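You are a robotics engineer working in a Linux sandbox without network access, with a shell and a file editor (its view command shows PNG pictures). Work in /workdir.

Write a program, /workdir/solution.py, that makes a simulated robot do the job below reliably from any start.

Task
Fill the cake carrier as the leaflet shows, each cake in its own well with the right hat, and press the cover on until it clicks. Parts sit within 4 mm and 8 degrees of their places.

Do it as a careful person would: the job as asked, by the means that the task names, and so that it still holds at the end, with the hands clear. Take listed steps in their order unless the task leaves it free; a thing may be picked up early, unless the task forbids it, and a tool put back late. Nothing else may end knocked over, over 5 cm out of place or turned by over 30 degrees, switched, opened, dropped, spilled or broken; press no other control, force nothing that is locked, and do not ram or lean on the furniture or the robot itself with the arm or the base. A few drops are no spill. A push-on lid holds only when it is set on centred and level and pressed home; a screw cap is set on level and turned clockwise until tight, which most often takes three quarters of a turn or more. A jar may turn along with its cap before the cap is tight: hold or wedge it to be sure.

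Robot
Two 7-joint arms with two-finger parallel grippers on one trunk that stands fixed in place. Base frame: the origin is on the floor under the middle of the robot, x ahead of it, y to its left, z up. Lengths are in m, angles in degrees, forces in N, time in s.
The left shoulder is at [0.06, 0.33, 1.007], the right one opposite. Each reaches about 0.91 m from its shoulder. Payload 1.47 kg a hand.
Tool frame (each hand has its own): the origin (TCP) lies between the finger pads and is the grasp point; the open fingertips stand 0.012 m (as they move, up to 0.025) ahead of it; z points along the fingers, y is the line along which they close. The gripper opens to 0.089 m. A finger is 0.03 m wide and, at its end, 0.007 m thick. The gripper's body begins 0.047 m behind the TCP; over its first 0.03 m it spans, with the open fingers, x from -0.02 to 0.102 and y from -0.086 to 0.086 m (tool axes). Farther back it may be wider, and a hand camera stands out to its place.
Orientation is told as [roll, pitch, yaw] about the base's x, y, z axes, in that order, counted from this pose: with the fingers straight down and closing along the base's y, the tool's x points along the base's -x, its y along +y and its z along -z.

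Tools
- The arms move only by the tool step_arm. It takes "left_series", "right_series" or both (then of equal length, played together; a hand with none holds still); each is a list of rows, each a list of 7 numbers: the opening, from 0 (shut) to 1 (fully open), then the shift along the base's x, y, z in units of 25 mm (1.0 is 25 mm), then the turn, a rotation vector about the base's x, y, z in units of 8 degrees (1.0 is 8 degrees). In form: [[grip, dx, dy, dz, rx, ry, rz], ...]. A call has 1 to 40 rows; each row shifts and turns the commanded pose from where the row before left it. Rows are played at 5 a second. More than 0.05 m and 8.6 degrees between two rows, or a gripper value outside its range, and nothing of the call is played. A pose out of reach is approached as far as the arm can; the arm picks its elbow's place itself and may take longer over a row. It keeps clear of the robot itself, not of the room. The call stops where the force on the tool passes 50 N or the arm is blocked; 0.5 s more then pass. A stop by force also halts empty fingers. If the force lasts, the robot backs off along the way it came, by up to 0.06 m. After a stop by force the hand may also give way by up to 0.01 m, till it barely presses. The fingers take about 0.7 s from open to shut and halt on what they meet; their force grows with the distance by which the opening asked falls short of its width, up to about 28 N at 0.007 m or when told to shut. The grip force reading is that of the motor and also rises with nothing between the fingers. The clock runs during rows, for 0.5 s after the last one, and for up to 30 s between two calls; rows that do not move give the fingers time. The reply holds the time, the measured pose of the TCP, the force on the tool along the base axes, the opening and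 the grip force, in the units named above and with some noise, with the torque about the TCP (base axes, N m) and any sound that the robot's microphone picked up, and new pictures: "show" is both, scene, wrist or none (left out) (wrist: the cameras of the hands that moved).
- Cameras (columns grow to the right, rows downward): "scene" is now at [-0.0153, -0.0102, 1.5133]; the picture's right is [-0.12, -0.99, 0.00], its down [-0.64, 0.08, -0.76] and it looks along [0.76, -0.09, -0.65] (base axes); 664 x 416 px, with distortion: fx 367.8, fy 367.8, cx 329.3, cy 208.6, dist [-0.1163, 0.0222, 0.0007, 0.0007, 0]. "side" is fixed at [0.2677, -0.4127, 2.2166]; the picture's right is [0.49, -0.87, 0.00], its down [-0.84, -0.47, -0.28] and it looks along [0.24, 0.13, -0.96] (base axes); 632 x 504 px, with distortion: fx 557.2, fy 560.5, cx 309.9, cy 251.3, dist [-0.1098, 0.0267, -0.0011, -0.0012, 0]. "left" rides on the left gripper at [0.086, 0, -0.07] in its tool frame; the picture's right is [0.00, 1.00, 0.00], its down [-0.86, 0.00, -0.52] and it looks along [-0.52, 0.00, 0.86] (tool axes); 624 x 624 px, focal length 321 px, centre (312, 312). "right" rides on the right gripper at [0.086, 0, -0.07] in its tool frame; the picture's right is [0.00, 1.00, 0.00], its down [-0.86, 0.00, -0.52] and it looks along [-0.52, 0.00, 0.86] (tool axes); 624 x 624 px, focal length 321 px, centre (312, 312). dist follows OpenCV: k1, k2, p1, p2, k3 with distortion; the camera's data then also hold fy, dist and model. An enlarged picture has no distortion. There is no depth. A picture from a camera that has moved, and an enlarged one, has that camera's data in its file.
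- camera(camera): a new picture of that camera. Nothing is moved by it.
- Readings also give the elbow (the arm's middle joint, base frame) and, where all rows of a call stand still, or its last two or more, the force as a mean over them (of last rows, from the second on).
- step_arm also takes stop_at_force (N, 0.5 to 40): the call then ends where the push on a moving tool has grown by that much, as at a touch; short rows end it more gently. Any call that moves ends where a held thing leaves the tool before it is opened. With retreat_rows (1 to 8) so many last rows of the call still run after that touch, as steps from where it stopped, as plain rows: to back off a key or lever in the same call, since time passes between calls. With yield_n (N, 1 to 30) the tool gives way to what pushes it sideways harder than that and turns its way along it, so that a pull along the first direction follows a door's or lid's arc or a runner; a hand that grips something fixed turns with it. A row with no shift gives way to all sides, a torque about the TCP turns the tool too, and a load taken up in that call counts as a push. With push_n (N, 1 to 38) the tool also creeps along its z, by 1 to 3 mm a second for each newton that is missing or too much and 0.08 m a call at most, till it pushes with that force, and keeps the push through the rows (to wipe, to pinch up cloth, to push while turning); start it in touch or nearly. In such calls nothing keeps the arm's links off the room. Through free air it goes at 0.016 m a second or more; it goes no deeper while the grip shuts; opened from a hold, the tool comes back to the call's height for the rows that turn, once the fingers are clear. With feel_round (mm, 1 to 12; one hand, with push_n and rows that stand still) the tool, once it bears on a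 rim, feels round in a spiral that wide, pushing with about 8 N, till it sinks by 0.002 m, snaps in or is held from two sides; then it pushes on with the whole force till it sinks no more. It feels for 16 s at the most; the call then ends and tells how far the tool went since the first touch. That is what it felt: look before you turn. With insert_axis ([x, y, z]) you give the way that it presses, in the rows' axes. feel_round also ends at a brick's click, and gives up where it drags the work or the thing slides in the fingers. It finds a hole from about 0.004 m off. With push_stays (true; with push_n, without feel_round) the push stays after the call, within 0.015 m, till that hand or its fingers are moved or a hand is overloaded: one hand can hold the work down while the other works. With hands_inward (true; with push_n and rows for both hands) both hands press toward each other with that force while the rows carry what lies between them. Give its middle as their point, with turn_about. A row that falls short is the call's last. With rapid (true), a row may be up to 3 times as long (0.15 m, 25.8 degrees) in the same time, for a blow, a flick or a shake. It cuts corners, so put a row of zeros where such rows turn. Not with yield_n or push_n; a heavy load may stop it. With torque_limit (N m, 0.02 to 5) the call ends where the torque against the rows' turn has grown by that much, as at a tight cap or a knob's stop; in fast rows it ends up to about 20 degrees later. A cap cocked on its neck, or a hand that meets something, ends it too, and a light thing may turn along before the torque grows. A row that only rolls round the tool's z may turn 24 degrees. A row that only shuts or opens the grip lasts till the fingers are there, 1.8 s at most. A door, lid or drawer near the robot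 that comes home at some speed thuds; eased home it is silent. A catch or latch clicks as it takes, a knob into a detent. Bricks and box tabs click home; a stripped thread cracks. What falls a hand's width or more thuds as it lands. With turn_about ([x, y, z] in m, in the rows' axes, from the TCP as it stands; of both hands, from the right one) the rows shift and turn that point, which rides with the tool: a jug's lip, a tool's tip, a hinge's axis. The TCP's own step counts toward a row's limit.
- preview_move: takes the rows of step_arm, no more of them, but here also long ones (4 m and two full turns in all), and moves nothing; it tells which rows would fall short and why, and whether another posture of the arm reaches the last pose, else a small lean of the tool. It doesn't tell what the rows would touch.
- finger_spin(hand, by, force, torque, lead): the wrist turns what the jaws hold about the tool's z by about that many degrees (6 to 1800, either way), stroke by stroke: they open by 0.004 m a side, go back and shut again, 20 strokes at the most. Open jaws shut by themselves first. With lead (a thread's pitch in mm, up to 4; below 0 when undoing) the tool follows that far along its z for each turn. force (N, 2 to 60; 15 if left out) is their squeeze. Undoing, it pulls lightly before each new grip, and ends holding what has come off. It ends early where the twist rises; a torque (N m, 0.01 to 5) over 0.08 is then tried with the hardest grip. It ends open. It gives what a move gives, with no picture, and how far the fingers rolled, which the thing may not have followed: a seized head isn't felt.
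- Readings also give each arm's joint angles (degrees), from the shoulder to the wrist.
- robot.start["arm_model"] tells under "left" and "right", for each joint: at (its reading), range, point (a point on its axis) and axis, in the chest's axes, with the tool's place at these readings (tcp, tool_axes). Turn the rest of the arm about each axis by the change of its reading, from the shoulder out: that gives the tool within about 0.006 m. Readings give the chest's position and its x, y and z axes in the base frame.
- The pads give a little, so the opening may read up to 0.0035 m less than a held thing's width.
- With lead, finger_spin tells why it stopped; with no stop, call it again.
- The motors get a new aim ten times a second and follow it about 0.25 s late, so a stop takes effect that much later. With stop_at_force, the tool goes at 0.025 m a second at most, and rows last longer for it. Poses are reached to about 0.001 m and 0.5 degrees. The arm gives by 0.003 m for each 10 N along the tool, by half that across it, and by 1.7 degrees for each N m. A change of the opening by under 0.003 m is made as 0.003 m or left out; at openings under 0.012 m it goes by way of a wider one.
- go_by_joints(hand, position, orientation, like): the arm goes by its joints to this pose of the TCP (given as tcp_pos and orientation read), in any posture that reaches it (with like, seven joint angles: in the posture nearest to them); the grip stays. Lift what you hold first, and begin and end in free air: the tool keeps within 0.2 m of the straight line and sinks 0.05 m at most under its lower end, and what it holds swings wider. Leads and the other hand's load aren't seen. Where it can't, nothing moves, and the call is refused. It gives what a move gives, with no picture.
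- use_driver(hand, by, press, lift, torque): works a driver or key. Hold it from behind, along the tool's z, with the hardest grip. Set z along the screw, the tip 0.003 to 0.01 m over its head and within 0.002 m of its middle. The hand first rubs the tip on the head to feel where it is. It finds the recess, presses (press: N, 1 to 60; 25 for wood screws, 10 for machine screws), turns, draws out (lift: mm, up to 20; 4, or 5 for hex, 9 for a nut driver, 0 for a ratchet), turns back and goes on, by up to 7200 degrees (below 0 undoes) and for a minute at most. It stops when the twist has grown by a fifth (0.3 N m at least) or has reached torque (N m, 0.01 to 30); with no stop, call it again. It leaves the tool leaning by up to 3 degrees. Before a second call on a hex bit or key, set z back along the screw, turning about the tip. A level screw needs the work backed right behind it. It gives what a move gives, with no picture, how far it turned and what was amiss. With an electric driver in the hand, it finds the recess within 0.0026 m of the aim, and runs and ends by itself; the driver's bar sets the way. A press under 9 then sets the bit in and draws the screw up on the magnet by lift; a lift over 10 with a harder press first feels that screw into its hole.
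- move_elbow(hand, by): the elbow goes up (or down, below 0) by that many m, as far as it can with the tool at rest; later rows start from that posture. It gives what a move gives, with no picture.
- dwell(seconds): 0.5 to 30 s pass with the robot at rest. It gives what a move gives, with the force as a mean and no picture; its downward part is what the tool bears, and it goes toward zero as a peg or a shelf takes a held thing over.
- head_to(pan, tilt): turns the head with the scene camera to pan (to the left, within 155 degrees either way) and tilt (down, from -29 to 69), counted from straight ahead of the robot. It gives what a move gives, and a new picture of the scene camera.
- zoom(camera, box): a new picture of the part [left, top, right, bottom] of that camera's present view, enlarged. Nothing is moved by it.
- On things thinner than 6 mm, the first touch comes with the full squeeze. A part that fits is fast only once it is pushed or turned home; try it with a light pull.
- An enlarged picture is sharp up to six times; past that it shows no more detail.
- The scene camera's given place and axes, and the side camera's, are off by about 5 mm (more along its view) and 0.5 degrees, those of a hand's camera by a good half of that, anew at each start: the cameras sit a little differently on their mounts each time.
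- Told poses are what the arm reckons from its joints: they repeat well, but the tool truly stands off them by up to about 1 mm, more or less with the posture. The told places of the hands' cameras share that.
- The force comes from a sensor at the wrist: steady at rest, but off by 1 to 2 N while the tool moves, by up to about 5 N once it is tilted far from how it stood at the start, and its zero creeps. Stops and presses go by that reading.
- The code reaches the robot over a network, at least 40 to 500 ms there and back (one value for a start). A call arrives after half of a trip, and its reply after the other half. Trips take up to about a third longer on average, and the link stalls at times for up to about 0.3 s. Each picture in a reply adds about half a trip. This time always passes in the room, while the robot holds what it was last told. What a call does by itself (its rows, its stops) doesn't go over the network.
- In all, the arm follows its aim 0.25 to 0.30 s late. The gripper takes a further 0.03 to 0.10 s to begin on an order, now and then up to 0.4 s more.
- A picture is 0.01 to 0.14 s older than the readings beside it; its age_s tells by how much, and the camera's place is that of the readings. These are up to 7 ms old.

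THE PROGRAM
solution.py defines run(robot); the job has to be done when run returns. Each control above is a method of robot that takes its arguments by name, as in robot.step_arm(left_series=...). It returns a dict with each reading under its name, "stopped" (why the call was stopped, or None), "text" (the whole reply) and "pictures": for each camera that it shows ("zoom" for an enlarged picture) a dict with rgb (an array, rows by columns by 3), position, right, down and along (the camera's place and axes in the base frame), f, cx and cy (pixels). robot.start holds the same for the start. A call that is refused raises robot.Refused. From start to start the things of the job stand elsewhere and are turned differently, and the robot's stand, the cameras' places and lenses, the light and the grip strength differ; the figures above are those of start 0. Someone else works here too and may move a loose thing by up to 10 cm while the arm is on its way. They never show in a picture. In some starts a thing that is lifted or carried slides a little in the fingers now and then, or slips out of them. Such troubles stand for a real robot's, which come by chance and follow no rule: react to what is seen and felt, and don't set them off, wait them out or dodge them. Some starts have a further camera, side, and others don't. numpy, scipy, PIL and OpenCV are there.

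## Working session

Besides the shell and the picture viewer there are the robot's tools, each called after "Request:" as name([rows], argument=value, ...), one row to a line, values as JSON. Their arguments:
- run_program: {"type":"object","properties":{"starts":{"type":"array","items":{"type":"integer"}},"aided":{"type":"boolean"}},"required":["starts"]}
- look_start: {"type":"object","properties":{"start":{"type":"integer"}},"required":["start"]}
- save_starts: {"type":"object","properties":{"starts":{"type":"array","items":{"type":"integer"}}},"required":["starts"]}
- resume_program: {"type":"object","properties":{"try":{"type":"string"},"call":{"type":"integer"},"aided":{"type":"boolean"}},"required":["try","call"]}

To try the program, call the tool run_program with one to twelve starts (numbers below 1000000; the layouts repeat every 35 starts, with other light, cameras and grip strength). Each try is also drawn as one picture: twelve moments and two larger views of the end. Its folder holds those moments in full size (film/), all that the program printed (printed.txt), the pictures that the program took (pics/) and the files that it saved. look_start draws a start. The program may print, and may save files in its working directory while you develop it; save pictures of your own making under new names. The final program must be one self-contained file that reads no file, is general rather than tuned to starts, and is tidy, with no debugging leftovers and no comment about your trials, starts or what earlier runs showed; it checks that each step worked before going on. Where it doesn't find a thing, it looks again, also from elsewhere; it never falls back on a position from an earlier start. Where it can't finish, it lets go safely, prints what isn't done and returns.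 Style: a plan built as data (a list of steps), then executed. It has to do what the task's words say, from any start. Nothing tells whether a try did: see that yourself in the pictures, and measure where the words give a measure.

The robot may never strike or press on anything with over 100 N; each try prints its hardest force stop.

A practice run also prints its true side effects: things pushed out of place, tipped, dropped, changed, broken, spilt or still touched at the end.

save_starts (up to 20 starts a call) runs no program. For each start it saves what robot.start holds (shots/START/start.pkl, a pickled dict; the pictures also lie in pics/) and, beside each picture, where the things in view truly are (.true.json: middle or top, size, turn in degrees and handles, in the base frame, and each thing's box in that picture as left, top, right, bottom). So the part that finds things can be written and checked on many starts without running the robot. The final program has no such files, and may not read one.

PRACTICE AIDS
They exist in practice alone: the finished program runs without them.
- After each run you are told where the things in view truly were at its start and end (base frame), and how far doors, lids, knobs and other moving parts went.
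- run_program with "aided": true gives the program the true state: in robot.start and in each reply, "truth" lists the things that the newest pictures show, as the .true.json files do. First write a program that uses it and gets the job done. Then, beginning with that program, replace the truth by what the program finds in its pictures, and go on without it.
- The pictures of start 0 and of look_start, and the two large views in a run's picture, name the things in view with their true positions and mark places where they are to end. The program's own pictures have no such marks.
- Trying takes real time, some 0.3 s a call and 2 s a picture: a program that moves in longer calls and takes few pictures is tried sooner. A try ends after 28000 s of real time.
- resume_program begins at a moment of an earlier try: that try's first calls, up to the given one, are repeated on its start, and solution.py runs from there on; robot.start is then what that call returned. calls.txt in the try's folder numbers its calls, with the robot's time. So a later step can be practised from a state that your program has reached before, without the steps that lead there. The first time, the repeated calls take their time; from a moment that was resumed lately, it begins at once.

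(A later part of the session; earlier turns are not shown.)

```bash
cd /workdir && cat src/d_arm.py src/e_room.py
```

```text
# ---------------------------------------------------------------- the robot's body and its motion

FULL_WIDTH = 0.0888
CAMERA_AT = np.array([0.086, 0.0, -0.07])
CAMERA_LEAN = 31.0
PADS_SEEN_OFF = np.array([0.00125, 0.0, -0.00205])


class Trouble(Exception):
    """A step went wrong and is worth another try."""


def tip_ahead(width):
    """How far the fingertips stand ahead of the TCP."""
    return np.sqrt(0.055 ** 2 - (width / 2 - 0.009) ** 2) - 0.030


@functools.cache
def hand_balls(width):
    """The gripper and its camera as balls (x, y, z, radius) in the tool frame."""
    tip, half = tip_ahead(width), width / 2
    tips = [(x, half + y, tip - 0.0015, 0.0015) for x in (-0.0135, 0.0135) for y in (0.0015, 0.0055)]
    pads = [(x, half + 0.0035, tip - back, 0.0035) for x in (-0.0115, 0, 0.0115) for back in (0.0035, 0.012)]
    shanks = [(x, half + 0.006, tip - back, 0.006) for x in (-0.009, 0.009) for back in (0.023, 0.035)]
    side = np.array(tips + pads + shanks + [
        (0, half + 0.014, tip - 0.048, 0.017), (0, half + 0.026, tip - 0.063, 0.019),
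        (0, half / 2 + 0.031, tip / 2 - 0.077, 0.02), (0, 0.017, -0.067, 0.024),
        (0, 0.024, -0.095, 0.032), (0.086, 0.007, -0.076, 0.027)])
    middle = [(0.05, 0, -0.092, 0.019), (0, 0, -0.125, 0.044), (0, 0, -0.16, 0.044)]
    return np.vstack([side, side * (1, -1, 1, 1), middle])


def carried(pose, balls):
    return np.c_[apply(pose, balls[:, :3]), balls[:, 3]]


class Solids:
    """Obstacles, each a box (pose, half sides) padded by a radius."""

    def __init__(self, boxes):
        poses, halves, pads = zip(*boxes)
        self.into, self.half, self.pad = inverse(np.array(poses)), np.array(halves, float), np.array(pads)

    def distances(self, points, which=slice(None)):
        into = self.into[which].astype(np.float32)
        local = points.astype(np.float32) @ into[:, :3, :3].reshape(-1, 3).T + into[:, :3, 3].ravel()
        out = np.abs(local).reshape(len(points), -1, 3) - self.half[which].astype(np.float32)
        x, y, z = out[..., 0], out[..., 1], out[..., 2]
        beyond = np.sqrt(np.maximum(x, 0) ** 2 + np.maximum(y, 0) ** 2 + np.maximum(z, 0) ** 2)
        return beyond + np.minimum(np.maximum(np.maximum(x, y), z), 0) - self.pad[which]

    def gap(self, points, radii):
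        """The least clearance, up to 0.05, of each of n sets of balls (n x k x 3)."""
        middles = points.mean(0)
        spread = norm(points - middles).max(0) + radii
        near = self.distances(middles) - spread[:, None] < 0.05
        gaps = np.full(len(points), 0.05)
        balls = near.any(1)
        if balls.any():
            each = self.distances(points[:, balls].reshape(-1, 3), near.any(0)).min(1)
            gaps = np.minimum(gaps, (each.reshape(len(points), -1) - radii[balls]).min(1))
        return gaps


def spins(axis, angles):
    return Rotation.from_rotvec(np.outer(angles, axis)).as_matrix()


class Arm:
    """Kinematics of one arm; joint angles are in radians."""

    UPPER = np.array([0.0525, 0, 0.293])
    FORE = np.array([-0.0775, 0, 0.3425])
    HAND = np.array([-0.076, 0, 0.2468])
    FLIP = np.diag([-1.0, -1.0, 1.0])
    LINKS = [("shoulder", [(0, 0, -0.19, 0.055), (0, 0, -0.1, 0.055)]),
             ("upper", [(0, 0.085, 0, 0.055), (0, 0.08, 0.1, 0.055), (0, 0, 0.17, 0.055)]),
             ("elbow", [(0, 0, 0, 0.055), (0, 0.09, 0, 0.052), (-0.0775, 0.085, 0.06, 0.052),
                        (-0.0775, 0, 0.08, 0.05), (-0.0775, 0, 0.17, 0.05)]),
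             ("fore", [(0, 0.04, -0.13, 0.045), (0, 0.075, -0.07, 0.04), (0, 0.075, 0, 0.045)]),
             ("wrist", [(0, 0, 0, 0.047), (-0.076, 0, -0.025, 0.047), (-0.076, 0, 0.02, 0.045),
                        (-0.076, 0, 0.07, 0.043)])]
    RADII = np.array([ball[3] for _, balls in LINKS for ball in balls])

    def __init__(self, start, name):
        model = start["arm_model"][name]
        self.name, self.side = name, 1 if name == "left" else -1
        self.limits = np.radians(np.array(model["range"]) + (6, -6))
        self.limits[1, 0] = np.radians(-62)
        self.shoulder = np.array(start["chest position"]) + model["point"][0]

    def frames(self, q):
        """Axes and origin of each link for a stack of postures."""
        k, n = -self.side, len(q)
        shoulder = np.tile(self.shoulder, (n, 1))
        upper = spins(Z, k * q[:, 0]) @ spins(Y, q[:, 1])
        rolled = upper @ spins(Z, k * q[:, 2])
        elbow_at, elbow = shoulder + rolled @ self.UPPER, rolled @ spins(Y, q[:, 3])
        wrist_at, fore = elbow_at + elbow @ self.FORE, elbow @ spins(Z, k * q[:, 4])
        wrist = fore @ spins(Y, q[:, 5])
        return {"shoulder": (np.tile(np.eye(3), (n, 1, 1)), shoulder), "upper": (upper, shoulder),
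                "elbow": (elbow, elbow_at), "fore": (fore, wrist_at), "wrist": (wrist, wrist_at),
                "tool": (wrist @ spins(Z, k * q[:, 6]) @ self.FLIP, wrist_at + wrist @ self.HAND)}

    def tool_pose(self, q):
        axes, origin = self.frames(q[None])["tool"]
        return frame(axes[0], origin[0])

    def solve(self, pose):
        """The postures that reach a pose, for each of a fine row of angles of the last joint."""
        k = -self.side
        q7 = np.radians(np.arange(-168, 169, 2.0))
        wrist = pose[:3, :3] @ self.FLIP @ spins(Z, -k * q7)
        span = pose[:3, 3] - wrist @ self.HAND - self.shoulder
        a, b = norm(self.UPPER), norm(self.FORE)
        cos_bend = (norm(span) ** 2 - a * a - b * b) / (2 * a * b)
        fits = np.abs(cos_bend) < 0.99
        if not fits.any():
            return np.zeros((0, 7))
        q7, wrist, span = q7[fits], wrist[fits], unit(span[fits])
        q4 = np.arccos(cos_bend[fits]) + np.arctan2(*self.UPPER[::2]) - np.arctan2(*self.FORE[::2])
        bend = spins(Y, q4)
        own_span, own_fore = unit(self.UPPER + bend @ self.FORE), bend[:, :, 2]
        along = (own_span * own_fore).sum(1)
        own_out = own_fore - along[:, None] * own_span
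        lean = (wrist[:, :, 1] * span).sum(1)
        across = wrist[:, :, 1] - lean[:, None] * span + 1e-12
        cos_swivel = -along * lean / (norm(own_out) * norm(across))
        sin_swivel = np.sqrt(np.clip(1 - cos_swivel ** 2, 0, 1))
        own = np.stack([own_span, unit(own_out), np.cross(own_span, unit(own_out))], -2)
        found = []
        for sign in (1, -1):
            out = cos_swivel[:, None] * unit(across) + sign * sin_swivel[:, None] * np.cross(span, unit(across))
            rolled = np.stack([span, out, np.cross(span, out)], -1) @ own
            rest = np.swapaxes(rolled @ bend, 1, 2) @ wrist
            q5, q6 = np.arctan2(-rest[:, 0, 1], rest[:, 1, 1]), np.arctan2(-rest[:, 2, 0], rest[:, 2, 2])
            for way in (1, -1):
                q1 = np.arctan2(way * rolled[:, 1, 2], way * rolled[:, 0, 2])
                q2 = way * np.arccos(np.clip(rolled[:, 2, 2], -1, 1))
                q3 = np.arctan2(way * rolled[:, 2, 1], -way * rolled[:, 2, 0])
                found.append(np.stack([k * q1, q2, k * q3, q4, k * q5, q6, q7], 1)[sin_swivel > 0])
        q = np.vstack(found)
        return q[((q > self.limits[:, 0]) & (q < self.limits[:, 1])).all(1)]

    def strain(self, q):
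        """How awkward postures are: twisted, near a limit or near a singularity."""
        spare = np.minimum(q - self.limits[:, 0], self.limits[:, 1] - q)
        return (q ** 2 @ (0.25, 0.05, 0.4, 0, 0.12, 0, 0.03) + np.exp(-spare / 0.1).sum(1)
                + 0.5 * np.exp(-(q[:, 5] / 0.2) ** 2) + np.exp(-(q[:, 3] - 0.5) / 0.15))

    def balls(self, q, tool_balls):
        frames = self.frames(q)
        parts = [(name, np.array(balls)[:, :3] * (1, self.side, 1)) for name, balls in self.LINKS]
        points = [at @ np.swapaxes(frames[name][0], 1, 2) + frames[name][1][:, None]
                  for name, at in parts + [("tool", tool_balls[:, :3])]]
        return np.concatenate(points, 1), np.concatenate([self.RADII, tool_balls[:, 3]])

    def gap(self, q, tool_balls, solids, bare=False):
        """The clearance of each posture from itself and from the obstacles; bare leaves the tool out of the latter."""
        points, radii = self.balls(q, tool_balls)
        moving = slice(2, len(self.RADII) if bare else None)
        gaps = solids.gap(points[:, moving], radii[moving] + 0.012)
        for inner, outer, margin in ((slice(0, 5), slice(10, None), 0.025), (slice(5, 11), slice(17, None), 0.01)):
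            apart = norm(points[:, inner, None] - points[:, None, outer]) - radii[inner, None] - radii[outer]
            gaps = np.minimum(gaps, apart.min((1, 2)) - margin)
        return gaps

    def posture(self, pose, tool_balls, solids, near=None, pull=0.1, bare=False):
        """The easiest free posture for a pose and its cost, which is infinite where there is none."""
        q = self.solve(pose)
        cost = self.strain(q) + (0 if near is None else pull * ((q - near) ** 2).sum(1))
        order = np.argsort(cost)
        for batch in (order[:12], order[12::3]):
            if len(batch):
                gaps = self.gap(q[batch], tool_balls, solids, bare)
                if gaps.max() > 0:
                    total = np.where(gaps > 0, cost[batch] + 0.5 * np.exp(-np.abs(gaps) / 0.015), np.inf)
                    return q[batch[total.argmin()]], total.min()
        return None, np.inf

    def route(self, start, goal, tool_balls, solids, ease=0.0):
        """Postures that lead to the goal along straight, free lines in joint space; the margin is eased if need be."""
        ends = np.minimum(self.gap(np.array([start, goal]), tool_balls, solids), 0.004) - 0.002

        def free(a, b):
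            steps = np.linspace(a, b, int(np.abs(b - a).max() / 0.05) + 3)
            least = (ends + 0.04 * np.abs(steps[:, None] - (start, goal)).max(2)).min(1)
            return (self.gap(steps, tool_balls, solids) > np.minimum(least, 0.002) - ease).all()

        if free(start, goal):
            return [goal]
        chance = np.random.default_rng(0)
        from_start, from_goal = [], []
        for spread in np.linspace(0.1, 0.9, 300):
            via = start + chance.uniform() * (goal - start) + chance.normal(0, spread, 7) - 0.2 * np.eye(7)[1]
            via = np.clip(via, *self.limits.T)
            if self.gap(via[None], tool_balls, solids)[0] < 0.005 - ease:
                continue
            first, last = free(start, via), free(via, goal)
            if first and last:
                return [via, goal]
            pairs = [(via, b) for b in from_goal[-4:] if first] + [(a, via) for a in from_start[-4:] if last]
            for a, b in pairs:
                if free(a, b):
                    return [a, b, goal]
            from_start += [via] * int(first)
            from_goal += [via] * int(last)
        if ease < 0.01:
            return self.route(start, goal, tool_balls, solids, ease + 0.004)
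        raise Trouble(f"no free way for the {self.name} arm")


class Hand(Arm):
    """One arm with its gripper and its camera, as it is driven."""

    def __init__(self, robot, name):
        super().__init__(robot.start, name)
        self.robot, self.reply = robot, robot.start
        self.aim, self.opening = self.pose, FULL_WIDTH
        self.gains = np.ones(3, np.float32)
        self.mount = self.told_mount = inverse(self.pose) @ View(robot.start["pictures"][name], self.gains).pose
        self.home = self.joints

    def read(self, what):
        return np.array(self.reply[f"{self.name}_{what}"], float)

    @property
    def pose(self):
        axes = Rotation.from_euler("xyz", self.read("orientation"), degrees=True).as_matrix()
        return frame(axes, self.read("tcp_pos")) @ FINGERS_DOWN

    @property
    def joints(self):
        return np.radians(self.read("joint angles"))

    @property
    def parked(self):
        return norm(self.pose[:3, 3] - self.tool_pose(self.home)[:3, 3]) < 0.015

    def go(self, q, splits=4):
        """Go to a posture by the joints, in halves where the way is bent or is refused."""
        pose, half_way = self.tool_pose(q), (self.joints + q) / 2
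        sag = self.tool_pose(half_way)[:3, 3] - (pose[:3, 3] + self.pose[:3, 3]) / 2
        if not splits or (norm(sag) < 0.08 and sag[2] > -0.03):
            angles = Rotation.from_matrix((pose @ FINGERS_DOWN)[:3, :3]).as_euler("xyz", degrees=True)
            try:
                self.reply = self.robot.go_by_joints(hand=self.name, position=pose[:3, 3].tolist(),
                                                     orientation=angles.tolist(), like=np.degrees(q).tolist())
            except self.robot.Refused as why:
                if not splits:
                    raise Trouble(f"the {self.name} arm refused a move: {why}")
            else:
                self.aim = self.pose if self.reply["stopped"] else pose
                if self.reply["stopped"]:
                    raise Trouble(f"the {self.name} arm stopped: {self.reply['stopped']}")
                return
        self.go(half_way, splits - 1)
        self.go(q, splits - 1)

    def line(self, pose, stride=0.02, rest=0, **options):
        """Move straight to a pose; tells whether the hand got there without a stop."""
        way = pose[:3, 3] - self.aim[:3, 3]
        twist = Rotation.from_matrix(pose[:3, :3] @ self.aim[:3, :3].T).as_rotvec(degrees=True)
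        count = int(np.clip(np.ceil(max(norm(way) / stride, norm(twist) / 5)), 1, 40 - rest))
        grip = float(np.clip(self.opening / FULL_WIDTH, 0, 1))
        rows = [[grip, *(way / count / 0.025).tolist(), *(twist / count / 8).tolist()]] * count
        self.reply = self.robot.step_arm(**{f"{self.name}_series": rows + [[grip] + [0.0] * 6] * rest}, **options)
        self.aim = self.pose if self.reply["stopped"] else pose
        return not self.reply["stopped"]

    def lower(self, pose, force):
        """Go down to a pose, slowly for the last stretch; gives the height at which a touch ended that."""
        if self.line(shift(z=0.03) @ pose, 0.005, rest=1, stop_at_force=force + 1):
            self.aim = self.pose
            self.line(pose, 0.0015, rest=1, stop_at_force=force)
        return self.pose[2, 3] - pose[2, 3]

    def lift(self, pose):
        """Withdraw to a pose, also if a load stirs in the fingers on the way."""
        for _ in range(4):
            if self.line(pose, 0.01):
                break

    def grip(self, opening):
        if opening != self.opening:
            self.opening = opening
            self.line(self.aim, rest=2)

    def view(self, picture):
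        """A picture of this hand's camera, with the gripper masked out."""
        view = View(picture, self.gains)
        view.tool = view.pose @ inverse(self.told_mount)
        view.pose = view.tool @ self.mount
        half = self.read("width") / 2
        tip = tip_ahead(2 * half)
        pad = grid((-0.017, 0.017), (half - 0.001, half + 0.014), (tip + 0.001, tip - 0.05))
        knuckle = np.vstack([grid((-0.017, 0.022), (half + 0.001, half + 0.03), tip - 0.037),
                             grid((-0.017, 0.022), (0.012, 0.1), -0.058)])
        body = grid((-0.03, 0.027), (-0.1, 0.1), (-0.046, -0.06))
        for part in (pad, pad * (1, -1, 1), knuckle, knuckle * (1, -1, 1), body):
            view.hide(apply(view.tool, part))
        return view

    def picture(self):
        self.line(self.aim, show="wrist")
        return self.reply["pictures"][self.name]

    def zoom(self, point, radius):
        self.line(self.aim)
        lens = self.robot.start["pictures"][self.name]
        local = apply(inverse(self.pose @ self.mount), [point])[0]
        centre, scale = np.array([lens["cx"], lens["cy"]]), lens["f"] / local[2]
        half = min(radius * scale, centre.min())
        middle = np.clip(centre + local[:2] * scale, half, 2 * centre - half)
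        box = np.r_[middle - half, middle + half].tolist()
        return self.view(self.robot.zoom(camera=self.name, box=box)["pictures"]["zoom"])

    def calibrate(self, pictures):
        """Take the colour balance from the table and the camera's true place from the open fingers' outlines."""
        self.gains = np.mean([wood_gains(picture) for picture in pictures], 0)
        views = [View(picture, self.gains) for picture in pictures]
        for view in views:
            view.pose = self.told_mount
        half, tip = self.read("width") / 2, tip_ahead(self.read("width"))
        pad = np.array([(-0.015, 0, -0.034), (-0.015, 0, -0.0015), (-0.0135, 0, 0), (0.0135, 0, 0),
                        (0.015, 0.002, -0.0004), (0.015, 0.0072, -0.0004), (0.015, 0.0072, -0.016)])
        edges = [Edge("dark", (pad + (0, half, tip)) * (1, side, 1) + PADS_SEEN_OFF) for side in (1, -1)]
        seen, _ = fit(views, edges, np.eye(4), (0.004,) * 3 + (0.3,) * 3, (0.01, 0.006, 0.003, 0.0015, 0.001))
        self.mount = inverse(seen) @ self.told_mount


def camera_pose(place, yaw, lean):
    """The tool pose that has the camera at a place, looking lean degrees off straight down towards yaw."""
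    return shift(*place) @ tool(yaw, CAMERA_LEAN + lean) @ shift(*-CAMERA_AT)

# ---------------------------------------------------------------- planning grips

@dataclass(eq=False)
class Grip:
    """The tool's pose in a thing's frame, the openings that go with it and how far it may be rolled."""
    pose: np.ndarray
    width: float
    squeeze: float
    approach: float
    release: float
    roll: float
    cost: float

    def balls(self, placing):
        return np.vstack([hand_balls(self.width), hand_balls(self.release if placing else self.approach)])

    def poses(self, thing, place, placing, leeway=0.0):
        """The tool poses that have this grip on the thing at a place, from above and clear of the deck."""
        poses, balls = place.pose @ symmetries(thing.shape.turns or 36) @ self.pose, self.balls(placing)
        poses = poses[(np.abs(poses[:, 2, 1]) < np.sin(np.radians(self.roll))) & (poses[:, 2, 2] < -0.08)]
        lacking = place.deck + 0.0005 - (apply(poses, balls[:, :3])[..., 2] - balls[:, 3]).min(1)
        poses[:, 2, 3] += np.maximum(lacking, 0)
        return poses[lacking < place.sink + leeway + 0.0003]


def grips(height, jaws, leans, slides=(0.0,), depths=(0.006,), yaw=0, skew=0, cost=0.0, flip=False):
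    """Grips on a point of the thing's axis that lies slide off the pads' middle and depth behind their tips.

    leans maps each lean to its cost; later slides and depths cost more than earlier ones.
    With flip, each also comes with the camera on the other side.
    """
    return [Grip(shift(z=height) @ turn(X, skew) @ tool(yaw, lean) @ shift(-slide, 0, depth - tip_ahead(jaws[0]))
                 @ turn(Z, half_turn), *jaws, cost + extra + 0.12 * i + 0.2 * j)
            for lean, extra in leans.items() for i, slide in enumerate(slides) for j, depth in enumerate(depths)
            for half_turn in (0, 180)[:1 + flip]]


# The width held; the openings to squeeze, to approach and to let go; the greatest roll.
TAB_ENDS = (0.06, 0, 0.08, 0.075, 5)
TAB_FACES = (0.013, 0, 0.04, 0.03, 5)
HANDLE = (0.016, 0, 0.046, 0.04, 35)
CAKE = (0.045, 0.043, 0.066, 0.06, 13)
BAND = (0.024, 0.018, 0.038, 0.036, 25)
CONE = (0.015, 0.008, 0.028, 0.026, 35)
PICK = (0.003, 0, 0.012, 0.012, 45)
GRIPS = {
    "insert": grips(0.034, TAB_ENDS, {10: 0, 25: 0, 35: 0.05, 45: 0.2}, yaw=90)
    + grips(0.034, TAB_FACES, {0: 0, 20: 0, 35: 0.05, 45: 0.2}),
    "cover": grips(0.136, HANDLE, {0: 0, 15: 0.1, 30: 0.4, 45: 1.2})
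    + [grip for skew in (-25, 25) for grip in grips(0.136, HANDLE, {0: 0, 30: 0.2}, skew=skew, cost=3)],
    "cake": grips(0.029, CAKE, {10: 0, 25: 0, 35: 0.1, 45: 0.3, 70: 1}, (-0.002, -0.007), (0.006, 0.004)),
    "hat": grips(0.0045, BAND, {66: 0, 72: 0, 78: 0.05, 84: 0.3}, (-0.005, -0.008, -0.011), (0.004, 0.002))
    + grips(0.0065, BAND, {60: 0.2, 72: 0}, (-0.012,), (0.004,), cost=0.3)
    + grips(0.0045, BAND, {92: 0, 105: 0, 120: 0.1, 135: 0.3}, (0.0, 0.008), (0.005, 0.0025), flip=True)
    + grips(0.0045, BAND, {92: 0, 105: 0}, (-0.01,), (0.003,), cost=0.3, flip=True)
    + grips(0.023, CONE, {60: 0, 90: 0, 110: 0}, (-0.013,), (0.004,), cost=2, flip=True)
    + grips(-0.009, PICK, {92: 0, 105: 0, 120: 0.1, 135: 0.2}, (0.009,), (0.003,), cost=2, flip=True),
}


@dataclass
class Reach:
    """A hand at a thing: the tool's pose, and the arm's posture when it hovers above that."""
    hand: Hand
    grip: Grip
    pose: np.ndarray
    posture: np.ndarray
    cost: float


@dataclass
class Place:
    """Where a thing is or is to go: the fingers stay above the deck and may let it sink the last bit."""
    pose: np.ndarray
    deck: float = TABLE_Z
    sink: float = 0.0
    host: Thing = None
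    rise: float = 0.08


class Room:
    """The table with the things on it, and the ways to take hold of them."""

    def __init__(self, table, hands):
        self.table, self.hands = table, hands
        self.things = []

    def partner(self, hand):
        return next(one for one in self.hands if one is not hand)

    def boxes(self, hand, height=0.0):
        """The table, barred up to a height above it, then the wall and the robot's other parts."""
        other = self.partner(hand)
        points, radii = other.balls(other.home[None], hand_balls(FULL_WIDTH))
        boxes = [(self.table @ shift(0.375, 0, -0.1), (0.375, 0.6, 0.1 + height), 0),
                 (self.table @ shift(0, 1.114, 0), (2, 0.5, 2), 0),
                 (shift(-0.3, 0, 0.6), (0.46, 0.5, 0.16), 0), (shift(-0.15, 0, 1), (0, 0, 0.6), 0.05)]
        boxes += [(shift(*point), (0, 0, 0), radius + 0.01) for point, radius in zip(points[0], radii)]
        if not self.things:
            boxes += [(self.table @ shift(0.375, 0, 0), (0.375, 0.6, 0.15), 0),
                      (self.table @ shift(0.62, 0.15, 0), (0.22, 0.4, 0.35), 0)]
        return boxes

    def others(self, *skip):
        return [part for thing in self.things if thing not in skip for part in thing.boxes()]

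    def reach(self, hand, thing, grip, place, placing, like=None):
        """The best way for a hand to have this grip on the thing at a place.

        With like, an earlier choice is brought up to date: the tool keeps about that turn and the margins are eased.
        """
        leeway = 0.0 if like is None else 0.0015
        poses, balls = grip.poses(thing, place, placing, 2 * leeway), grip.balls(placing)
        poses = poses[norm(apply(poses, [-Arm.HAND * Z])[:, 0] - hand.shoulder) < 0.72]
        turned = np.zeros(len(poses)) if like is None else angle(poses, like)
        poses, turned = poses[turned < 16], turned[turned < 16]
        best = Reach(hand, grip, None, None, np.inf)
        if not len(poses):
            return best
        boxes = self.boxes(hand) + self.others(thing, place.host) + (place.host.boxes()[1:] if place.host else [])
        near, points = Solids(boxes[1:]), apply(poses, balls[:, :3])
        gaps = np.min([near.gap(points + Z * lift, balls[:, 3]) for lift in (0, 0.012, 0.03, 0.055)], 0)
        outward = unit((poses[:, :3, 3] - hand.shoulder) * (1, 1, 0))
        costs = 2 * np.exp(-np.abs(gaps) / 0.003) + 3 * poses[:, 2, 1] ** 2 + grip.cost + turned / 30
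        order = np.argsort(costs - (poses[:, :3, 2] * outward).sum(1) - 0.2 * (poses[:, :3, 0] * outward).sum(1))
        solids, tried = Solids(boxes), 0
        for k in order[gaps[order] > 0.0012 - leeway][:8]:
            low, strain = hand.posture(poses[k], balls, solids, bare=True)
            if low is not None:
                high, more = hand.posture(shift(z=place.rise) @ poses[k], balls, solids, low, 1.0, bare=True)
                cost = costs[k] + (strain + more) / 2
                if cost < best.cost:
                    best = Reach(hand, grip, poses[k], high, cost)
                tried += high is not None
            if tried == 2:
                break
        return best

    def reaches(self, thing, place, placing, choices=None):
        """All that is feasible of the hands and grips, cheapest first."""
        choices = choices or itertools.product(self.hands, GRIPS[thing.kind])
        found = [self.reach(hand, thing, grip, place, placing) for hand, grip in choices]
        return sorted((one for one in found if one.cost < np.inf), key=lambda one: one.cost)

    def spots(self, thing, towards):
        """Free places on the bare table, those with room round them and near a point first."""
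        rest, balls = thing.shape.rests[0][0], thing.balls()
        rest = rest if thing.kind == "hat" else np.eye(4)
        centres = apply(self.table, grid(np.arange(0.07, 0.5, 0.04), np.arange(-0.52, 0.5, 0.04), 0))
        yaws = {"cake": [0], "hat": np.arange(0, 360, 30)}.get(thing.kind, np.arange(0, 180, 30))
        poses = np.array([planar(x, y, yaw) @ rest for x, y, _ in centres for yaw in yaws])
        points = apply(poses, balls[:, :3])
        gaps = Solids(self.others(thing)).gap(points, balls[:, 3])
        on_table = np.abs(apply(inverse(self.table), points.reshape(-1, 3)) - (0.375, 0, 0)) < (0.34, 0.56, 1)
        fine = (gaps > 0.015) & on_table.reshape(len(poses), -1).all(1)
        order = np.argsort(norm(poses[:, :2, 3] - towards[:2]) - 6 * gaps)
        sink = 0.008 if thing.kind == "hat" else 0.002
        return [Place(poses[k], sink=sink) for k in order[fine[order]]]

    def viewpoint(self, point, distance, leans):
        """The hand and the posture that have a camera on a point most easily."""
        options = []
        for hand in self.hands:
            solids = Solids(self.boxes(hand, 0.1) + self.others())
            for (rank, lean), aside in itertools.product(enumerate(leans), (0, 25, -25)):
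                yaw = heading(point - hand.shoulder) + aside
                place = point + apply(turn(Z, yaw) @ turn(Y, -lean - 8), [Z * distance])[0]
                posture, cost = hand.posture(camera_pose(place, yaw, lean), hand_balls(FULL_WIDTH), solids)
                options.append((cost + rank + 0.3 * hand.parked, hand, posture))
        return min(options, key=lambda option: option[0])[1:]

    def transfer(self, thing, goal):
        """How to pick a thing up and where to put it: (cost, reach, place), at the goal or at a spot on the way."""
        picks = self.reaches(thing, Place(thing.pose), False)
        if not picks:
            return np.inf, None, None
        finals = self.reaches(thing, goal, True) if goal else []
        options = [(pick.cost + final.cost, pick, goal) for pick in picks for final in finals
                   if (pick.hand, pick.grip) == (final.hand, final.grip)]
        direct = min(options, key=lambda option: option[0], default=(np.inf, None, None))
        if direct[0] < 5 or (goal and not finals):
            return direct
        options, spots = [direct], self.spots(thing, (goal.pose if goal else thing.pose)[:3, 3])
        for k, spot in enumerate(spots[:1000]):
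            if not k:
                picks = varied(pick for pick in picks if len(pick.grip.poses(thing, spot, True)))
                finals = varied(final for final in finals if len(final.grip.poses(thing, Place(spot.pose), False)))
            onward = min((final.cost + self.reach(final.hand, thing, final.grip, Place(spot.pose), False).cost
                          for final in finals), default=np.inf if goal else 0)
            if onward < 7 and picks:
                cost, pick = min(((pick.cost + self.reach(pick.hand, thing, pick.grip, spot, True).cost, pick)
                                  for pick in picks), key=lambda option: option[0])
                if cost < np.inf:
                    options.append((2 + onward + cost / 2, pick, spot))
            if len(options) > 6:
                break
        return min(options, key=lambda option: option[0])


def varied(reaches):
    """The cheapest of each hand and turn of the grip among reaches sorted by cost."""
    kinds = {}
    for one in reaches:
        kinds.setdefault((one.hand, *np.round(one.grip.pose[:3, :3], 2).ravel()), one)
    return list(kinds.values())[:8]
```

```bash
cd /workdir && cat src/a_geom.py src/b_view.py; cat devtail.py build.sh ed.py stats.py
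```

```text
"""Fill a cake carrier as its leaflet shows and press the cover on.

Poses are 4 x 4 matrices in the base frame, lengths are in m and angles in degrees.
"""
import functools
import itertools
from dataclasses import dataclass, replace

import cv2
import numpy as np
from scipy.spatial.transform import Rotation

# ---------------------------------------------------------------- geometry

X, Y, Z = np.eye(3)
TABLE_Z = 0.74
FINGERS_DOWN = np.diag([-1.0, 1.0, -1.0, 1.0])


def frame(axes=np.eye(3), origin=(0, 0, 0)):
    pose = np.eye(4)
    pose[:3, :3], pose[:3, 3] = axes, origin
    return pose


def shift(x=0.0, y=0.0, z=0.0):
    return frame(origin=(x, y, z))


def turn(axis, degrees):
    return frame(Rotation.from_rotvec(np.asarray(axis) * degrees, degrees=True).as_matrix())


def planar(x, y, yaw, z=TABLE_Z):
    return shift(x, y, z) @ turn(Z, yaw)


@functools.cache
def symmetries(count):
    return np.array([turn(Z, 360 * k / count) for k in range(count)])


def apply(pose, points):
    """Points (n x 3) carried by one pose or by a stack of poses."""
    return np.asarray(points, float) @ np.swapaxes(pose[..., :3, :3], -1, -2) + pose[..., None, :3, 3]


def inverse(pose):
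    return np.linalg.inv(pose)


def norm(v):
    return np.linalg.norm(v, axis=-1)


def unit(v):
    return v / norm(v)[..., None]


def heading(v):
    return np.degrees(np.arctan2(v[1], v[0]))


def tilt(pose):
    return np.degrees(np.arccos(np.clip(pose[2, 2], -1, 1)))


def angle(a, b):
    """The turn between poses, or between a stack of poses and one."""
    trace = (a[..., :3, :3] * b[:3, :3]).sum((-1, -2))
    return np.degrees(np.arccos(np.clip((trace - 1) / 2, -1, 1)))


def squared(pose):
    """The pose turned about its own z till its y is level."""
    return planar(*pose[:2, 3], heading(pose[:, 2]), pose[2, 3]) @ turn(Y, tilt(pose))


def tool(yaw, lean):
    """The hand's turn with the fingers leaning towards yaw and its camera on the side of yaw."""
    return turn(Z, yaw) @ turn(Y, -lean) @ FINGERS_DOWN @ turn(Z, 180)


def grid(xs, ys, zs):
    return np.array(list(itertools.product(*map(np.atleast_1d, (xs, ys, zs)))), float)


def ring(radius, z, count=24):
    a = np.arange(count) * 2 * np.pi / count
    return np.stack([radius * np.cos(a), radius * np.sin(a), np.full(count, z)], 1)


def outline(a, b, z, step=0.03):
    """Points round a rectangle with the half sides a and b."""
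    xs, ys = (np.linspace(-h, h, int(2 * h / step) + 2) for h in (a, b))
    return np.vstack([grid(xs, (-b, b), z), grid((-a, a), ys[1:-1], z)])


# ---------------------------------------------------------------- pictures

# Ranges of log(red / green), of log(blue / green) and of brightness, and the softness of the first two.
COLOURS = {
    "wood": ((0.05, 0.4), (-0.7, -0.24), (60, 999), 0.07),
    "block": ((0.19, 0.32), (-0.6, -0.3), (90, 999), 0.035),
    "teal": ((-9, -0.25), (-0.42, 0.1), (20, 999), 0.12),
    "pale teal": ((-9, -0.08), (-0.45, 0.1), (20, 999), 0.06),
    "white": ((-0.1, 0.07), (-0.21, 0.12), (80, 999), 0.04),
    "cream": ((-0.02, 0.135), (-0.45, -0.1), (110, 999), 0.03),
    "paper": ((0.02, 0.125), (-0.34, -0.17), (80, 999), 0.02),
    "dark": ((-9, 9), (-9, 9), (-99, 75), 0.1),
    "chocolate": ((0.1, 0.62), (-0.8, -0.1), (-99, 85), 0.06),
    "red velvet": ((0.72, 9), (-0.8, 0.25), (20, 999), 0.15),
    "lemon": ((0.0, 0.65), (-9, -0.68), (60, 999), 0.12),
    "pink": ((0.3, 0.95), (-0.08, 0.6), (45, 999), 0.1),
    "green": ((-9, -0.15), (-9, -0.42), (25, 999), 0.12),
    "blue": ((-9, -0.08), (0.15, 9), (25, 999), 0.1),
}


def within(value, limits, soft):
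    return np.clip(np.minimum(value - limits[0], limits[1] - value) / (2 * soft) + 0.5, 0, 1)


def likeness(rgb, colour):
    """How well colours match a named one, from 0 to 1."""
    redness, blueness, brightness, soft = COLOURS[colour]
    r, g, b = np.moveaxis(rgb + 8, -1, 0)
    return (within(np.log(r / g), redness, soft) * within(np.log(b / g), blueness, soft)
            * within(np.maximum(np.maximum(r, g), b) - 8, brightness, 20))


def specks(rgb):
    """Where small dark spots lie on wood, from 0 to 1."""
    around = cv2.medianBlur(np.uint8(np.clip(rgb, 0, 255)), 9).astype(np.float32)
    depth = 1 - (rgb[..., 0] + 8) / (around[..., 0] + 8)
    return cv2.dilate(np.clip(depth * 5 - 0.75, 0, 1) * likeness(around, "wood"), np.ones((5, 5)))


def wood_gains(picture):
    """The gains that give the table top its standard colour."""
    pixels = np.asarray(picture["rgb"], np.float32)[::4, ::4].reshape(-1, 3)
    pixels = pixels[pixels[:, 1] > 60]
    warmth = (pixels[:, 0] - pixels[:, 2]) / (pixels[:, 0] + pixels[:, 2])
    level = np.percentile(warmth, 88)
    for _ in range(4):
        wood = np.abs(warmth - level) < 0.05
        level = np.median(warmth[wood])
    return np.float32((170, 142, 92)) / np.median(pixels[wood], 0)


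def sample(image, pixels):
    at = np.clip(pixels - 0.5, -10, 5000).astype(np.float32)
    return cv2.remap(image, at[..., 0], at[..., 1], cv2.INTER_LINEAR)


class View:
    """A colour-corrected picture with its camera and a mask of where it shows the room."""

    def __init__(self, picture, gains):
        self.rgb = np.asarray(picture["rgb"], np.float32) * gains
        axes = np.array([picture[name] for name in ("right", "down", "along")]).T
        self.pose = frame(axes, picture["position"])
        self.tool = None
        self.focal = np.array([picture["f"], picture.get("fy", picture["f"])])
        self.centre = np.array([picture["cx"], picture["cy"]])
        self.dist = picture.get("dist")
        self.open = np.ones(self.rgb.shape[:2], np.float32)
        self.maps = {}

    @property
    def eye(self):
        return self.pose[:3, 3]

    def project(self, points):
        local = (points - self.eye) @ self.pose[:3, :3]
        xy = local[..., :2] / np.maximum(local[..., 2:], 1e-4)
        if self.dist is not None:
            r2 = np.minimum((xy ** 2).sum(-1, keepdims=True), 2.0)
            xy = xy * (1 + self.dist[0] * r2 + self.dist[1] * r2 ** 2)
        return xy * self.focal + self.centre

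    def hide(self, points):
        """Mask out what a convex body covers."""
        pixels = np.clip(self.project(points), -3000, 3000).astype(np.int32)
        cv2.fillConvexPoly(self.open, cv2.convexHull(pixels), 0)

    def colour(self, name):
        if name not in self.maps:
            self.maps[name] = specks(self.rgb) if name == "speck" else likeness(self.rgb, name)
        return self.maps[name]


def sweep(views, probes, centre, half, cell, yaws):
    """Slide and turn probes (colour, weight, points) over the table; gives score, yaw and place for each cell."""
    reach = int(max(norm(points[:, :2]).max() for _, _, points in probes) / cell) + 2
    nx, ny = (2 * int(h / cell) + 1 for h in half)
    xs = centre[0] + (np.arange(nx + 2 * reach) - reach - nx // 2) * cell
    ys = centre[1] + (np.arange(ny + 2 * reach) - reach - ny // 2) * cell
    plane = np.stack([*np.meshgrid(xs, ys, indexing="ij"), np.zeros((len(xs), len(ys)))], -1)
    probes = [(name, weight, points, np.round(points[:, 2] / cell) * cell) for name, weight, points in probes]
    layers = {}
    for z in {z for *_, heights in probes for z in heights}:
        pixels = [view.project(plane + Z * (TABLE_Z + z)) for view in views]
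        seen = [sample(view.open, at) for view, at in zip(views, pixels)]
        for name in {name for name, *_, heights in probes if z in heights}:
            total = sum(sample(view.colour(name), at) * s for view, at, s in zip(views, pixels, seen))
            layers[name, z] = total / np.maximum(sum(seen), 1)
    best, best_yaw = np.full((nx, ny), -9, np.float32), np.zeros((nx, ny))
    for yaw in yaws:
        score = np.zeros((nx, ny), np.float32)
        for name, weight, points, heights in probes:
            cells = np.rint(apply(turn(Z, yaw), points)[:, :2] / cell).astype(int) + reach
            part = np.zeros_like(score)
            for (i, j), z in zip(cells, heights):
                part += layers[name, z][i:i + nx, j:j + ny]
            score += part * (weight / len(points))
        best_yaw[score > best] = yaw
        best = np.maximum(best, score)
    return best, best_yaw, plane[reach:-reach, reach:-reach, :2]


@dataclass
class Edge:
    """The border of a colour: the outline of convex points, or (with a side) a loop through them.

    With normals, only the stretches whose surface faces the camera count.
    """
    colour: str
    points: np.ndarray
    normals: np.ndarray = None
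    side: int = 0

    def trace(self, view, pose):
        """Points along the border as the view shows it, and the picture's directions out of the colour."""
        placed = apply(pose, self.points)
        pixels = view.project(placed)
        a = np.arange(len(pixels)) if self.side else cv2.convexHull(np.float32(pixels), returnPoints=False)[:, 0]
        b = np.roll(a, -1)
        lengths = norm(pixels[b] - pixels[a]) + 1e-9
        if self.normals is not None:
            facing = (unit(view.eye - placed) * (self.normals @ pose[:3, :3].T)).sum(1)
            lengths *= facing[a] + facing[b] > (0.2 if self.side else -0.3)
        ends = np.cumsum(lengths)
        count = int(min(ends[-1] / 3, 100))
        along = (np.arange(count) + 0.5) * ends[-1] / max(count, 1)
        k = np.searchsorted(ends, along)
        rest = ((ends[k] - along) / lengths[k])[:, None]
        way = (pixels[b] - pixels[a])[k] / lengths[k, None]
        points = rest * self.points[a[k]] + (1 - rest) * self.points[b[k]]
        return points, way[:, ::-1] * (1, -1) * (self.side or 1)

    def match(self, view, pose, reach):
        """For each visible point: the point, its direction, where its border is (NaN if nowhere), metres a pixel."""
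        points, out = self.trace(view, pose)
        pixels = view.project(apply(pose, points))
        if len(points):
            shown = sample(view.open, pixels[:, None] + out[:, None] * np.c_[[-2, 2]]).min(1) > 0.99
            points, out, pixels = points[shown], out[shown], pixels[shown]
        if not len(points):
            return None
        scale = norm(apply(pose, points) - view.eye) / view.focal[0]
        span = int(max(reach / scale.mean(), 2)) + 3
        offsets = np.arange(-span, span + 1.0)
        across = pixels[:, None] + out[:, None] * offsets[:, None]
        rgb, inside = sample(view.rgb, across), sample(view.colour(self.colour), across)
        falls = np.maximum(inside[:, :-4], inside[:, 1:-3]) - np.minimum(inside[:, 3:-1], inside[:, 4:])
        contrast = norm(rgb[:, 2:] - rgb[:, :-2])
        strength = np.sqrt(contrast[:, 1:-1]) * np.maximum(falls, 0) * (1 - 0.4 * np.abs(offsets[2:-2]) / span)
        rows, best = np.arange(len(points)), strength.argmax(1)
        before, peak, after = (contrast[rows, best + i] for i in range(3))
        fine = np.clip((after - before) / np.maximum(2 * (2 * peak - before - after), 1e-3), -0.7, 0.7)
        found = np.where((falls[rows, best] > 0.25) & (peak > 8), offsets[best + 2] + fine, np.nan)
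        return points, out, (pixels * out).sum(1) + found, scale


def fit(views, edges, pose, slack, reaches=(0.006, 0.004, 0.002, 0.001), axes=np.eye(3)):
    """Move a pose until its edges lie on those in the pictures; gives the pose and the share of edges found.

    slack says how far it may go: along three axes (m) and about them (degrees).
    """
    def moved(step):
        step = step * slack
        spin = Rotation.from_rotvec(axes @ step[3:], degrees=True).as_matrix()
        return frame(spin @ pose[:3, :3], pose[:3, 3] + axes @ step[:3])

    def misses(step):
        at = moved(step)
        return np.concatenate([((view.project(apply(at, points)) * out).sum(1) - border) * scale
                               for view, points, out, border, scale in matches])

    step, share = np.zeros(6), 0.0
    for reach in reaches:
        found = [(view, edge.match(view, moved(step), reach)) for view in views for edge in edges]
        matches = [(view, *match) for view, match in found if match]
        if not matches:
            return pose, 0.0
        noise = np.concatenate([match[-1] for match in matches]) + 0.0003
        for tolerance in np.geomspace(reach, reach / 3, 4):
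            miss = misses(step)
            good = np.isfinite(miss)
            slopes = np.stack([(misses(step + 0.01 * one) - miss) / 0.01 for one in np.eye(6)], 1)[good]
            weights = (1 / (1 + (miss / np.maximum(tolerance, noise / 2)) ** 2) ** 2 / noise ** 2)[good]
            normal = slopes.T * weights
            step -= np.linalg.solve(normal @ slopes + np.eye(6), normal @ miss[good] + step)
        share = np.mean(np.abs(np.nan_to_num(misses(step), nan=1.0)) < 1.2 * noise)
    return moved(step), share

# ======================= DEV instrumentation
import pickle as _pk, time as _tm, traceback as _tb, os as _os
np.set_printoptions(precision=4,suppress=True,linewidth=170)
_LOG=open('log.txt','w',buffering=1); _T={'truth':[],'t':0,'n':0,'v':0}
def log(*a): print(f"[{_T['n']} {_T['t']:.0f}s]",*a,file=_LOG)
_print=print
def print(*a,**k):
    if 'file' in k: return _print(*a,**k)
    _print(f"[{_T['n']} {_T['t']:.0f}s]",*a); log('PRINT',*a)
class _Proxy:
    def __init__(s,r): s._r=r; s.start=r.start; s.Refused=r.Refused
    def __getattr__(s,n):
        f=getattr(s._r,n)
        def g(**k):
            r=f(**k); _T['n']+=1; _T['t']=r.get('time_s',_T['t'])
            if r.get('truth'): _T['truth']=r['truth']
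            h=[l for l in r['text'].split('\n') if 'heard' in l]
            if r.get('stopped') or h: log('  !',n,str(r.get('stopped'))[:110],h,[r.get(x+'_contact_force') for x in('left','right')])
            return r
        return g
_NM={'base':'carrier base','insert':'insert','cover':'cover','block':'block','cake':'cake','hat':'hat pick','leaflet':'leaflet','sheet':'sheet'}
_U={'base':.011,'insert':.021,'cover':.071,'block':.012,'cake':.023,'hat':.016,'leaflet':0,'sheet':.002}
def _err(th):
    c=apply(th.pose,[[0,0,_U[th.kind]]])[0]; T=[t for t in _T['truth'] if _NM[th.kind] in t['name'] and th.colour in t['name']]
    s=f"{th} q{th.share:.2f} at {c.round(3)} tilt {tilt(th.pose):.0f}"
    if T:
        t=min(T,key=lambda t:norm(c-t['centre'])); s+=f" err {((c-t['centre'])*1000).round(1)} ttilt {t['tilt']}"
        if th.shape.turns==2: s+=f" dyaw {(heading(th.pose[:,0])-t['yaw']+45)%90-45:.1f}"
    return s
def _save(view,th,tag):
    _T['v']+=1; im=np.ascontiguousarray(np.clip(view.rgb*(0.6+0.4*view.open[...,None]),0,255).astype(np.uint8))
    for e in th.shape.edges:
        p,_=e.trace(view,th.pose)
        if len(p):
            for u in view.project(apply(th.pose,p)):
                if np.abs(u).max()<2000: cv2.circle(im,(int(u[0]),int(u[1])),1,(255,0,255),-1)
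    _os.makedirs('v',exist_ok=True); n=f"v/{_T['n']:04d}_{tag}_{str(th).replace(' ','_')}"
    cv2.imwrite(n+'.jpg',im[:,:,::-1])
    _pk.dump(dict(rgb=np.clip(view.rgb,0,255).astype(np.uint8),pose=view.pose,tool=view.tool,focal=view.focal,centre=view.centre,open=view.open.astype(np.uint8),thing=(th.kind,th.colour,th.pose),truth=_T['truth']),open(n+'.pkl','wb'))
def _wrap(cls,name,after=None,before=None):
    f=getattr(cls,name)
    def g(s,*a,**k):
        if before: before(s,*a,**k)
        r=f(s,*a,**k)
        if after: after(r,s,*a,**k)
        return r
    setattr(cls,name,g)
def _d(p): return f"{p.hand.name} lean {tilt(p.grip.pose@FINGERS_DOWN):.0f} w{p.grip.width} cost {p.cost:.1f} tool-tilt {tilt(p.pose@FINGERS_DOWN):.0f}" if p and p.cost<np.inf else 'NONE'
def _sees(r,s,view,th,slack=None): log('  sees',r,_err(th)); _save(view,th,'sees' if r else 'MISS')
_wrap(Job,'sees',_sees)
_wrap(Job,'search',lambda r,s,*a,**k:[log('  found',_err(t)) for t in r])
_wrap(Job,'read_recipe',lambda r,s,*a:log('recipe',r))
_wrap(Job,'survey',None,lambda s:log('SURVEY'))
_wrap(Job,'review',None,lambda s:log('REVIEW'))
_wrap(Job,'let_go',None,lambda s:log('LET GO'))
def _dump(s,tag): _os.makedirs('st',exist_ok=True); _pk.dump(dict(table=s.room.table,things=[(t.kind,t.colour,t.pose) for t in s.room.things],homes={n:h.home for n,h in s.hands.items()},joints={n:h.joints for n,h in s.hands.items()},plan=[(x.kind,x.colour,s.plan.index(x.host) if x.host else None,x.seat,s.room.things.index(x.thing) if x.thing in s.room.things else None) for x in s.plan],start={k:v for k,v in s.robot.start.items()} if tag=='insert' else None),open(f"st/{_T['n']:04d}_{tag}.pkl",'wb'))
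_wrap(Job,'do',None,lambda s,st:(log('DO',st),_dump(s,st.kind)))
_wrap(Room,'transfer',lambda r,s,th,goal:log(f'  transfer {th} {th.middle.round(3)} {r[0]:.1f}',_d(r[1]),'' if r[2] is goal or r[2] is None else f'via {r[2].pose[:3,3].round(3)}'))
_wrap(Hand,'lower',lambda r,s,pose,f:log(f"  lower short {r*1000:.1f} xy {((s.pose-pose)[:2,3]*1000).round(1)} ang {angle(s.pose,pose):.1f} F {s.read('contact_force')} w {s.read('width')}"))
_wrap(Hand,'calibrate',lambda r,s,p:log('  calib',s.name,((s.mount-s.told_mount)[:3,3]*1000).round(1),s.gains))
_wrap(Job,'holding',lambda r,s:(not r) and log('  NOT HOLDING',s.load.hand.read('width'),s.load.hand.read('finger_force')))
def _go(r,s,q,splits=4):
    if splits==4 and np.abs(s.joints-q).max()>.15: log('  POSTURE OFF',s.name,np.degrees(q).round(),np.degrees(s.joints-q).round())
_wrap(Hand,'go',_go)
_wrap(Arm,'route',lambda r,s,*a:len(r)>1 and log('  route',s.name,len(r)))
def _cu(r,s,hand,th): _T['view']=r
_wrap(Job,'close_up',_cu)
def _mh0(s): _T['g']=s.load.grip.pose
def _mh(r,s):
    L=s.load; d=inverse(L.grip.pose)@_T['g']; c=lambda g:apply(inverse(g),[[0,0,_U[L.thing.kind]]])[0]
    log('  hold',r,_err(L.thing),'shift',((c(L.grip.pose)-c(_T['g']))*1000).round(1),Rotation.from_matrix(d[:3,:3]).as_rotvec(degrees=True).round(1),'w',L.hand.read('width'),L.hand.read('finger_force')); _save(_T['view'],L.thing,'hold' if r else 'MISShold')
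_wrap(Job,'measure_hold',_mh,_mh0)
_find=find
def find(views,kind,colour,centre,half,count=1):
    r=_find(views,kind,colour,centre,half,count)
    if half[0]<.1:
        log('  closer',colour,kind,np.round(centre,3),[_err(t) for t in r])
        _save(views[0],r[0] if r else Thing(kind,colour,shift(*centre)),'closer')
    else: log('  guesses',colour,kind,[(t.middle.round(3).tolist(),round(float(t.share),2)) for t in r])
    return r
_ft=find_table
def find_table(v):
    r=_ft(v); log('table',r[0][:3,3],r[1]); return r
_run=run
def run(robot):
    t=_tm.time()
    try: _run(_Proxy(robot))
    except Exception: _print(_tb.format_exc()[-1500:])
    _print(f"calls {_T['n']} sim {_T['t']:.0f}s real {_tm.time()-t:.0f}s cpu {_tm.process_time():.0f}s")
TRIES=int(5)
#!/bin/sh
# build.sh [final]
cd /workdir
python - "$1" <<'P'
import glob,sys
s='\n\n'.join(open(f).read().strip('\n')+'\n' for f in sorted(glob.glob('src/*.py')))
if sys.argv[1]!='final': s+=open('devtail.py').read()
compile(s,'solution.py','exec'); open('solution.py','w').write(s)
P
wc -l solution.py
def sub(f,a,b):
    import glob
    f=glob.glob(f'/workdir/src/{f}_*.py')[0] if len(f)==1 else f
    s=open(f).read(); assert s.count(a)==1,(f,a,s.count(a)); open(f,'w').write(s.replace(a,b))
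import re,sys,glob,numpy as np
from collections import defaultdict
np.set_printoptions(precision=1,suppress=True,linewidth=170)
R=defaultdict(list); ev=[]
for f in sorted(sum((glob.glob(f'runs/{a}*/log.txt') for a in sys.argv[1:]),[])):
    kind=None; hold=False; L=open(f).read().split('\n')
    for i,l in enumerate(L):
        m=re.search(r'DO .*?(\w+)$',l)
        if m: kind=m[1]
        m=re.search(r'(hold|sees) (True|False) .*?(\w+) q([\d.]+) .*?tilt (\d+)(?: err \[(.*?)\] ttilt (\d+))?',l)
        if m:
            k=f"{m[1]} {m[3]} {'lie' if int(m[5])>40 else 'up'}"
            if m[2]=='True': R[k].append([float(m[4])*100,*(map(float,m[6].split()) if m[6] else [np.nan]*3),int(m[5])-int(m[7]) if m[7] else np.nan])
            else: ev.append((f[5:-8],l[:150]))
        m=re.search(r'lower short (\S+)',l)
        if m and float(m[1])>2: ev.append((f[5:-8],kind,l[:110]))
        if 'POSTURE' in l or ('!' in l and 'force on the tool changed' not in l and 'snap' not in l): ev.append((f[5:-8],kind,l[:190]))
        if 'snap' in l: R['snap force'].append([float(x) for x in re.findall(r'-?[\d.]+',l[l.rindex('[['):])])
for k,x in sorted(R.items()):
    x=np.array(x); print(k,len(x),'min',np.nanmin(x,0),'med',np.nanmedian(x,0),'max',np.nanmax(x,0))
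for e in ev: print(*e)
```

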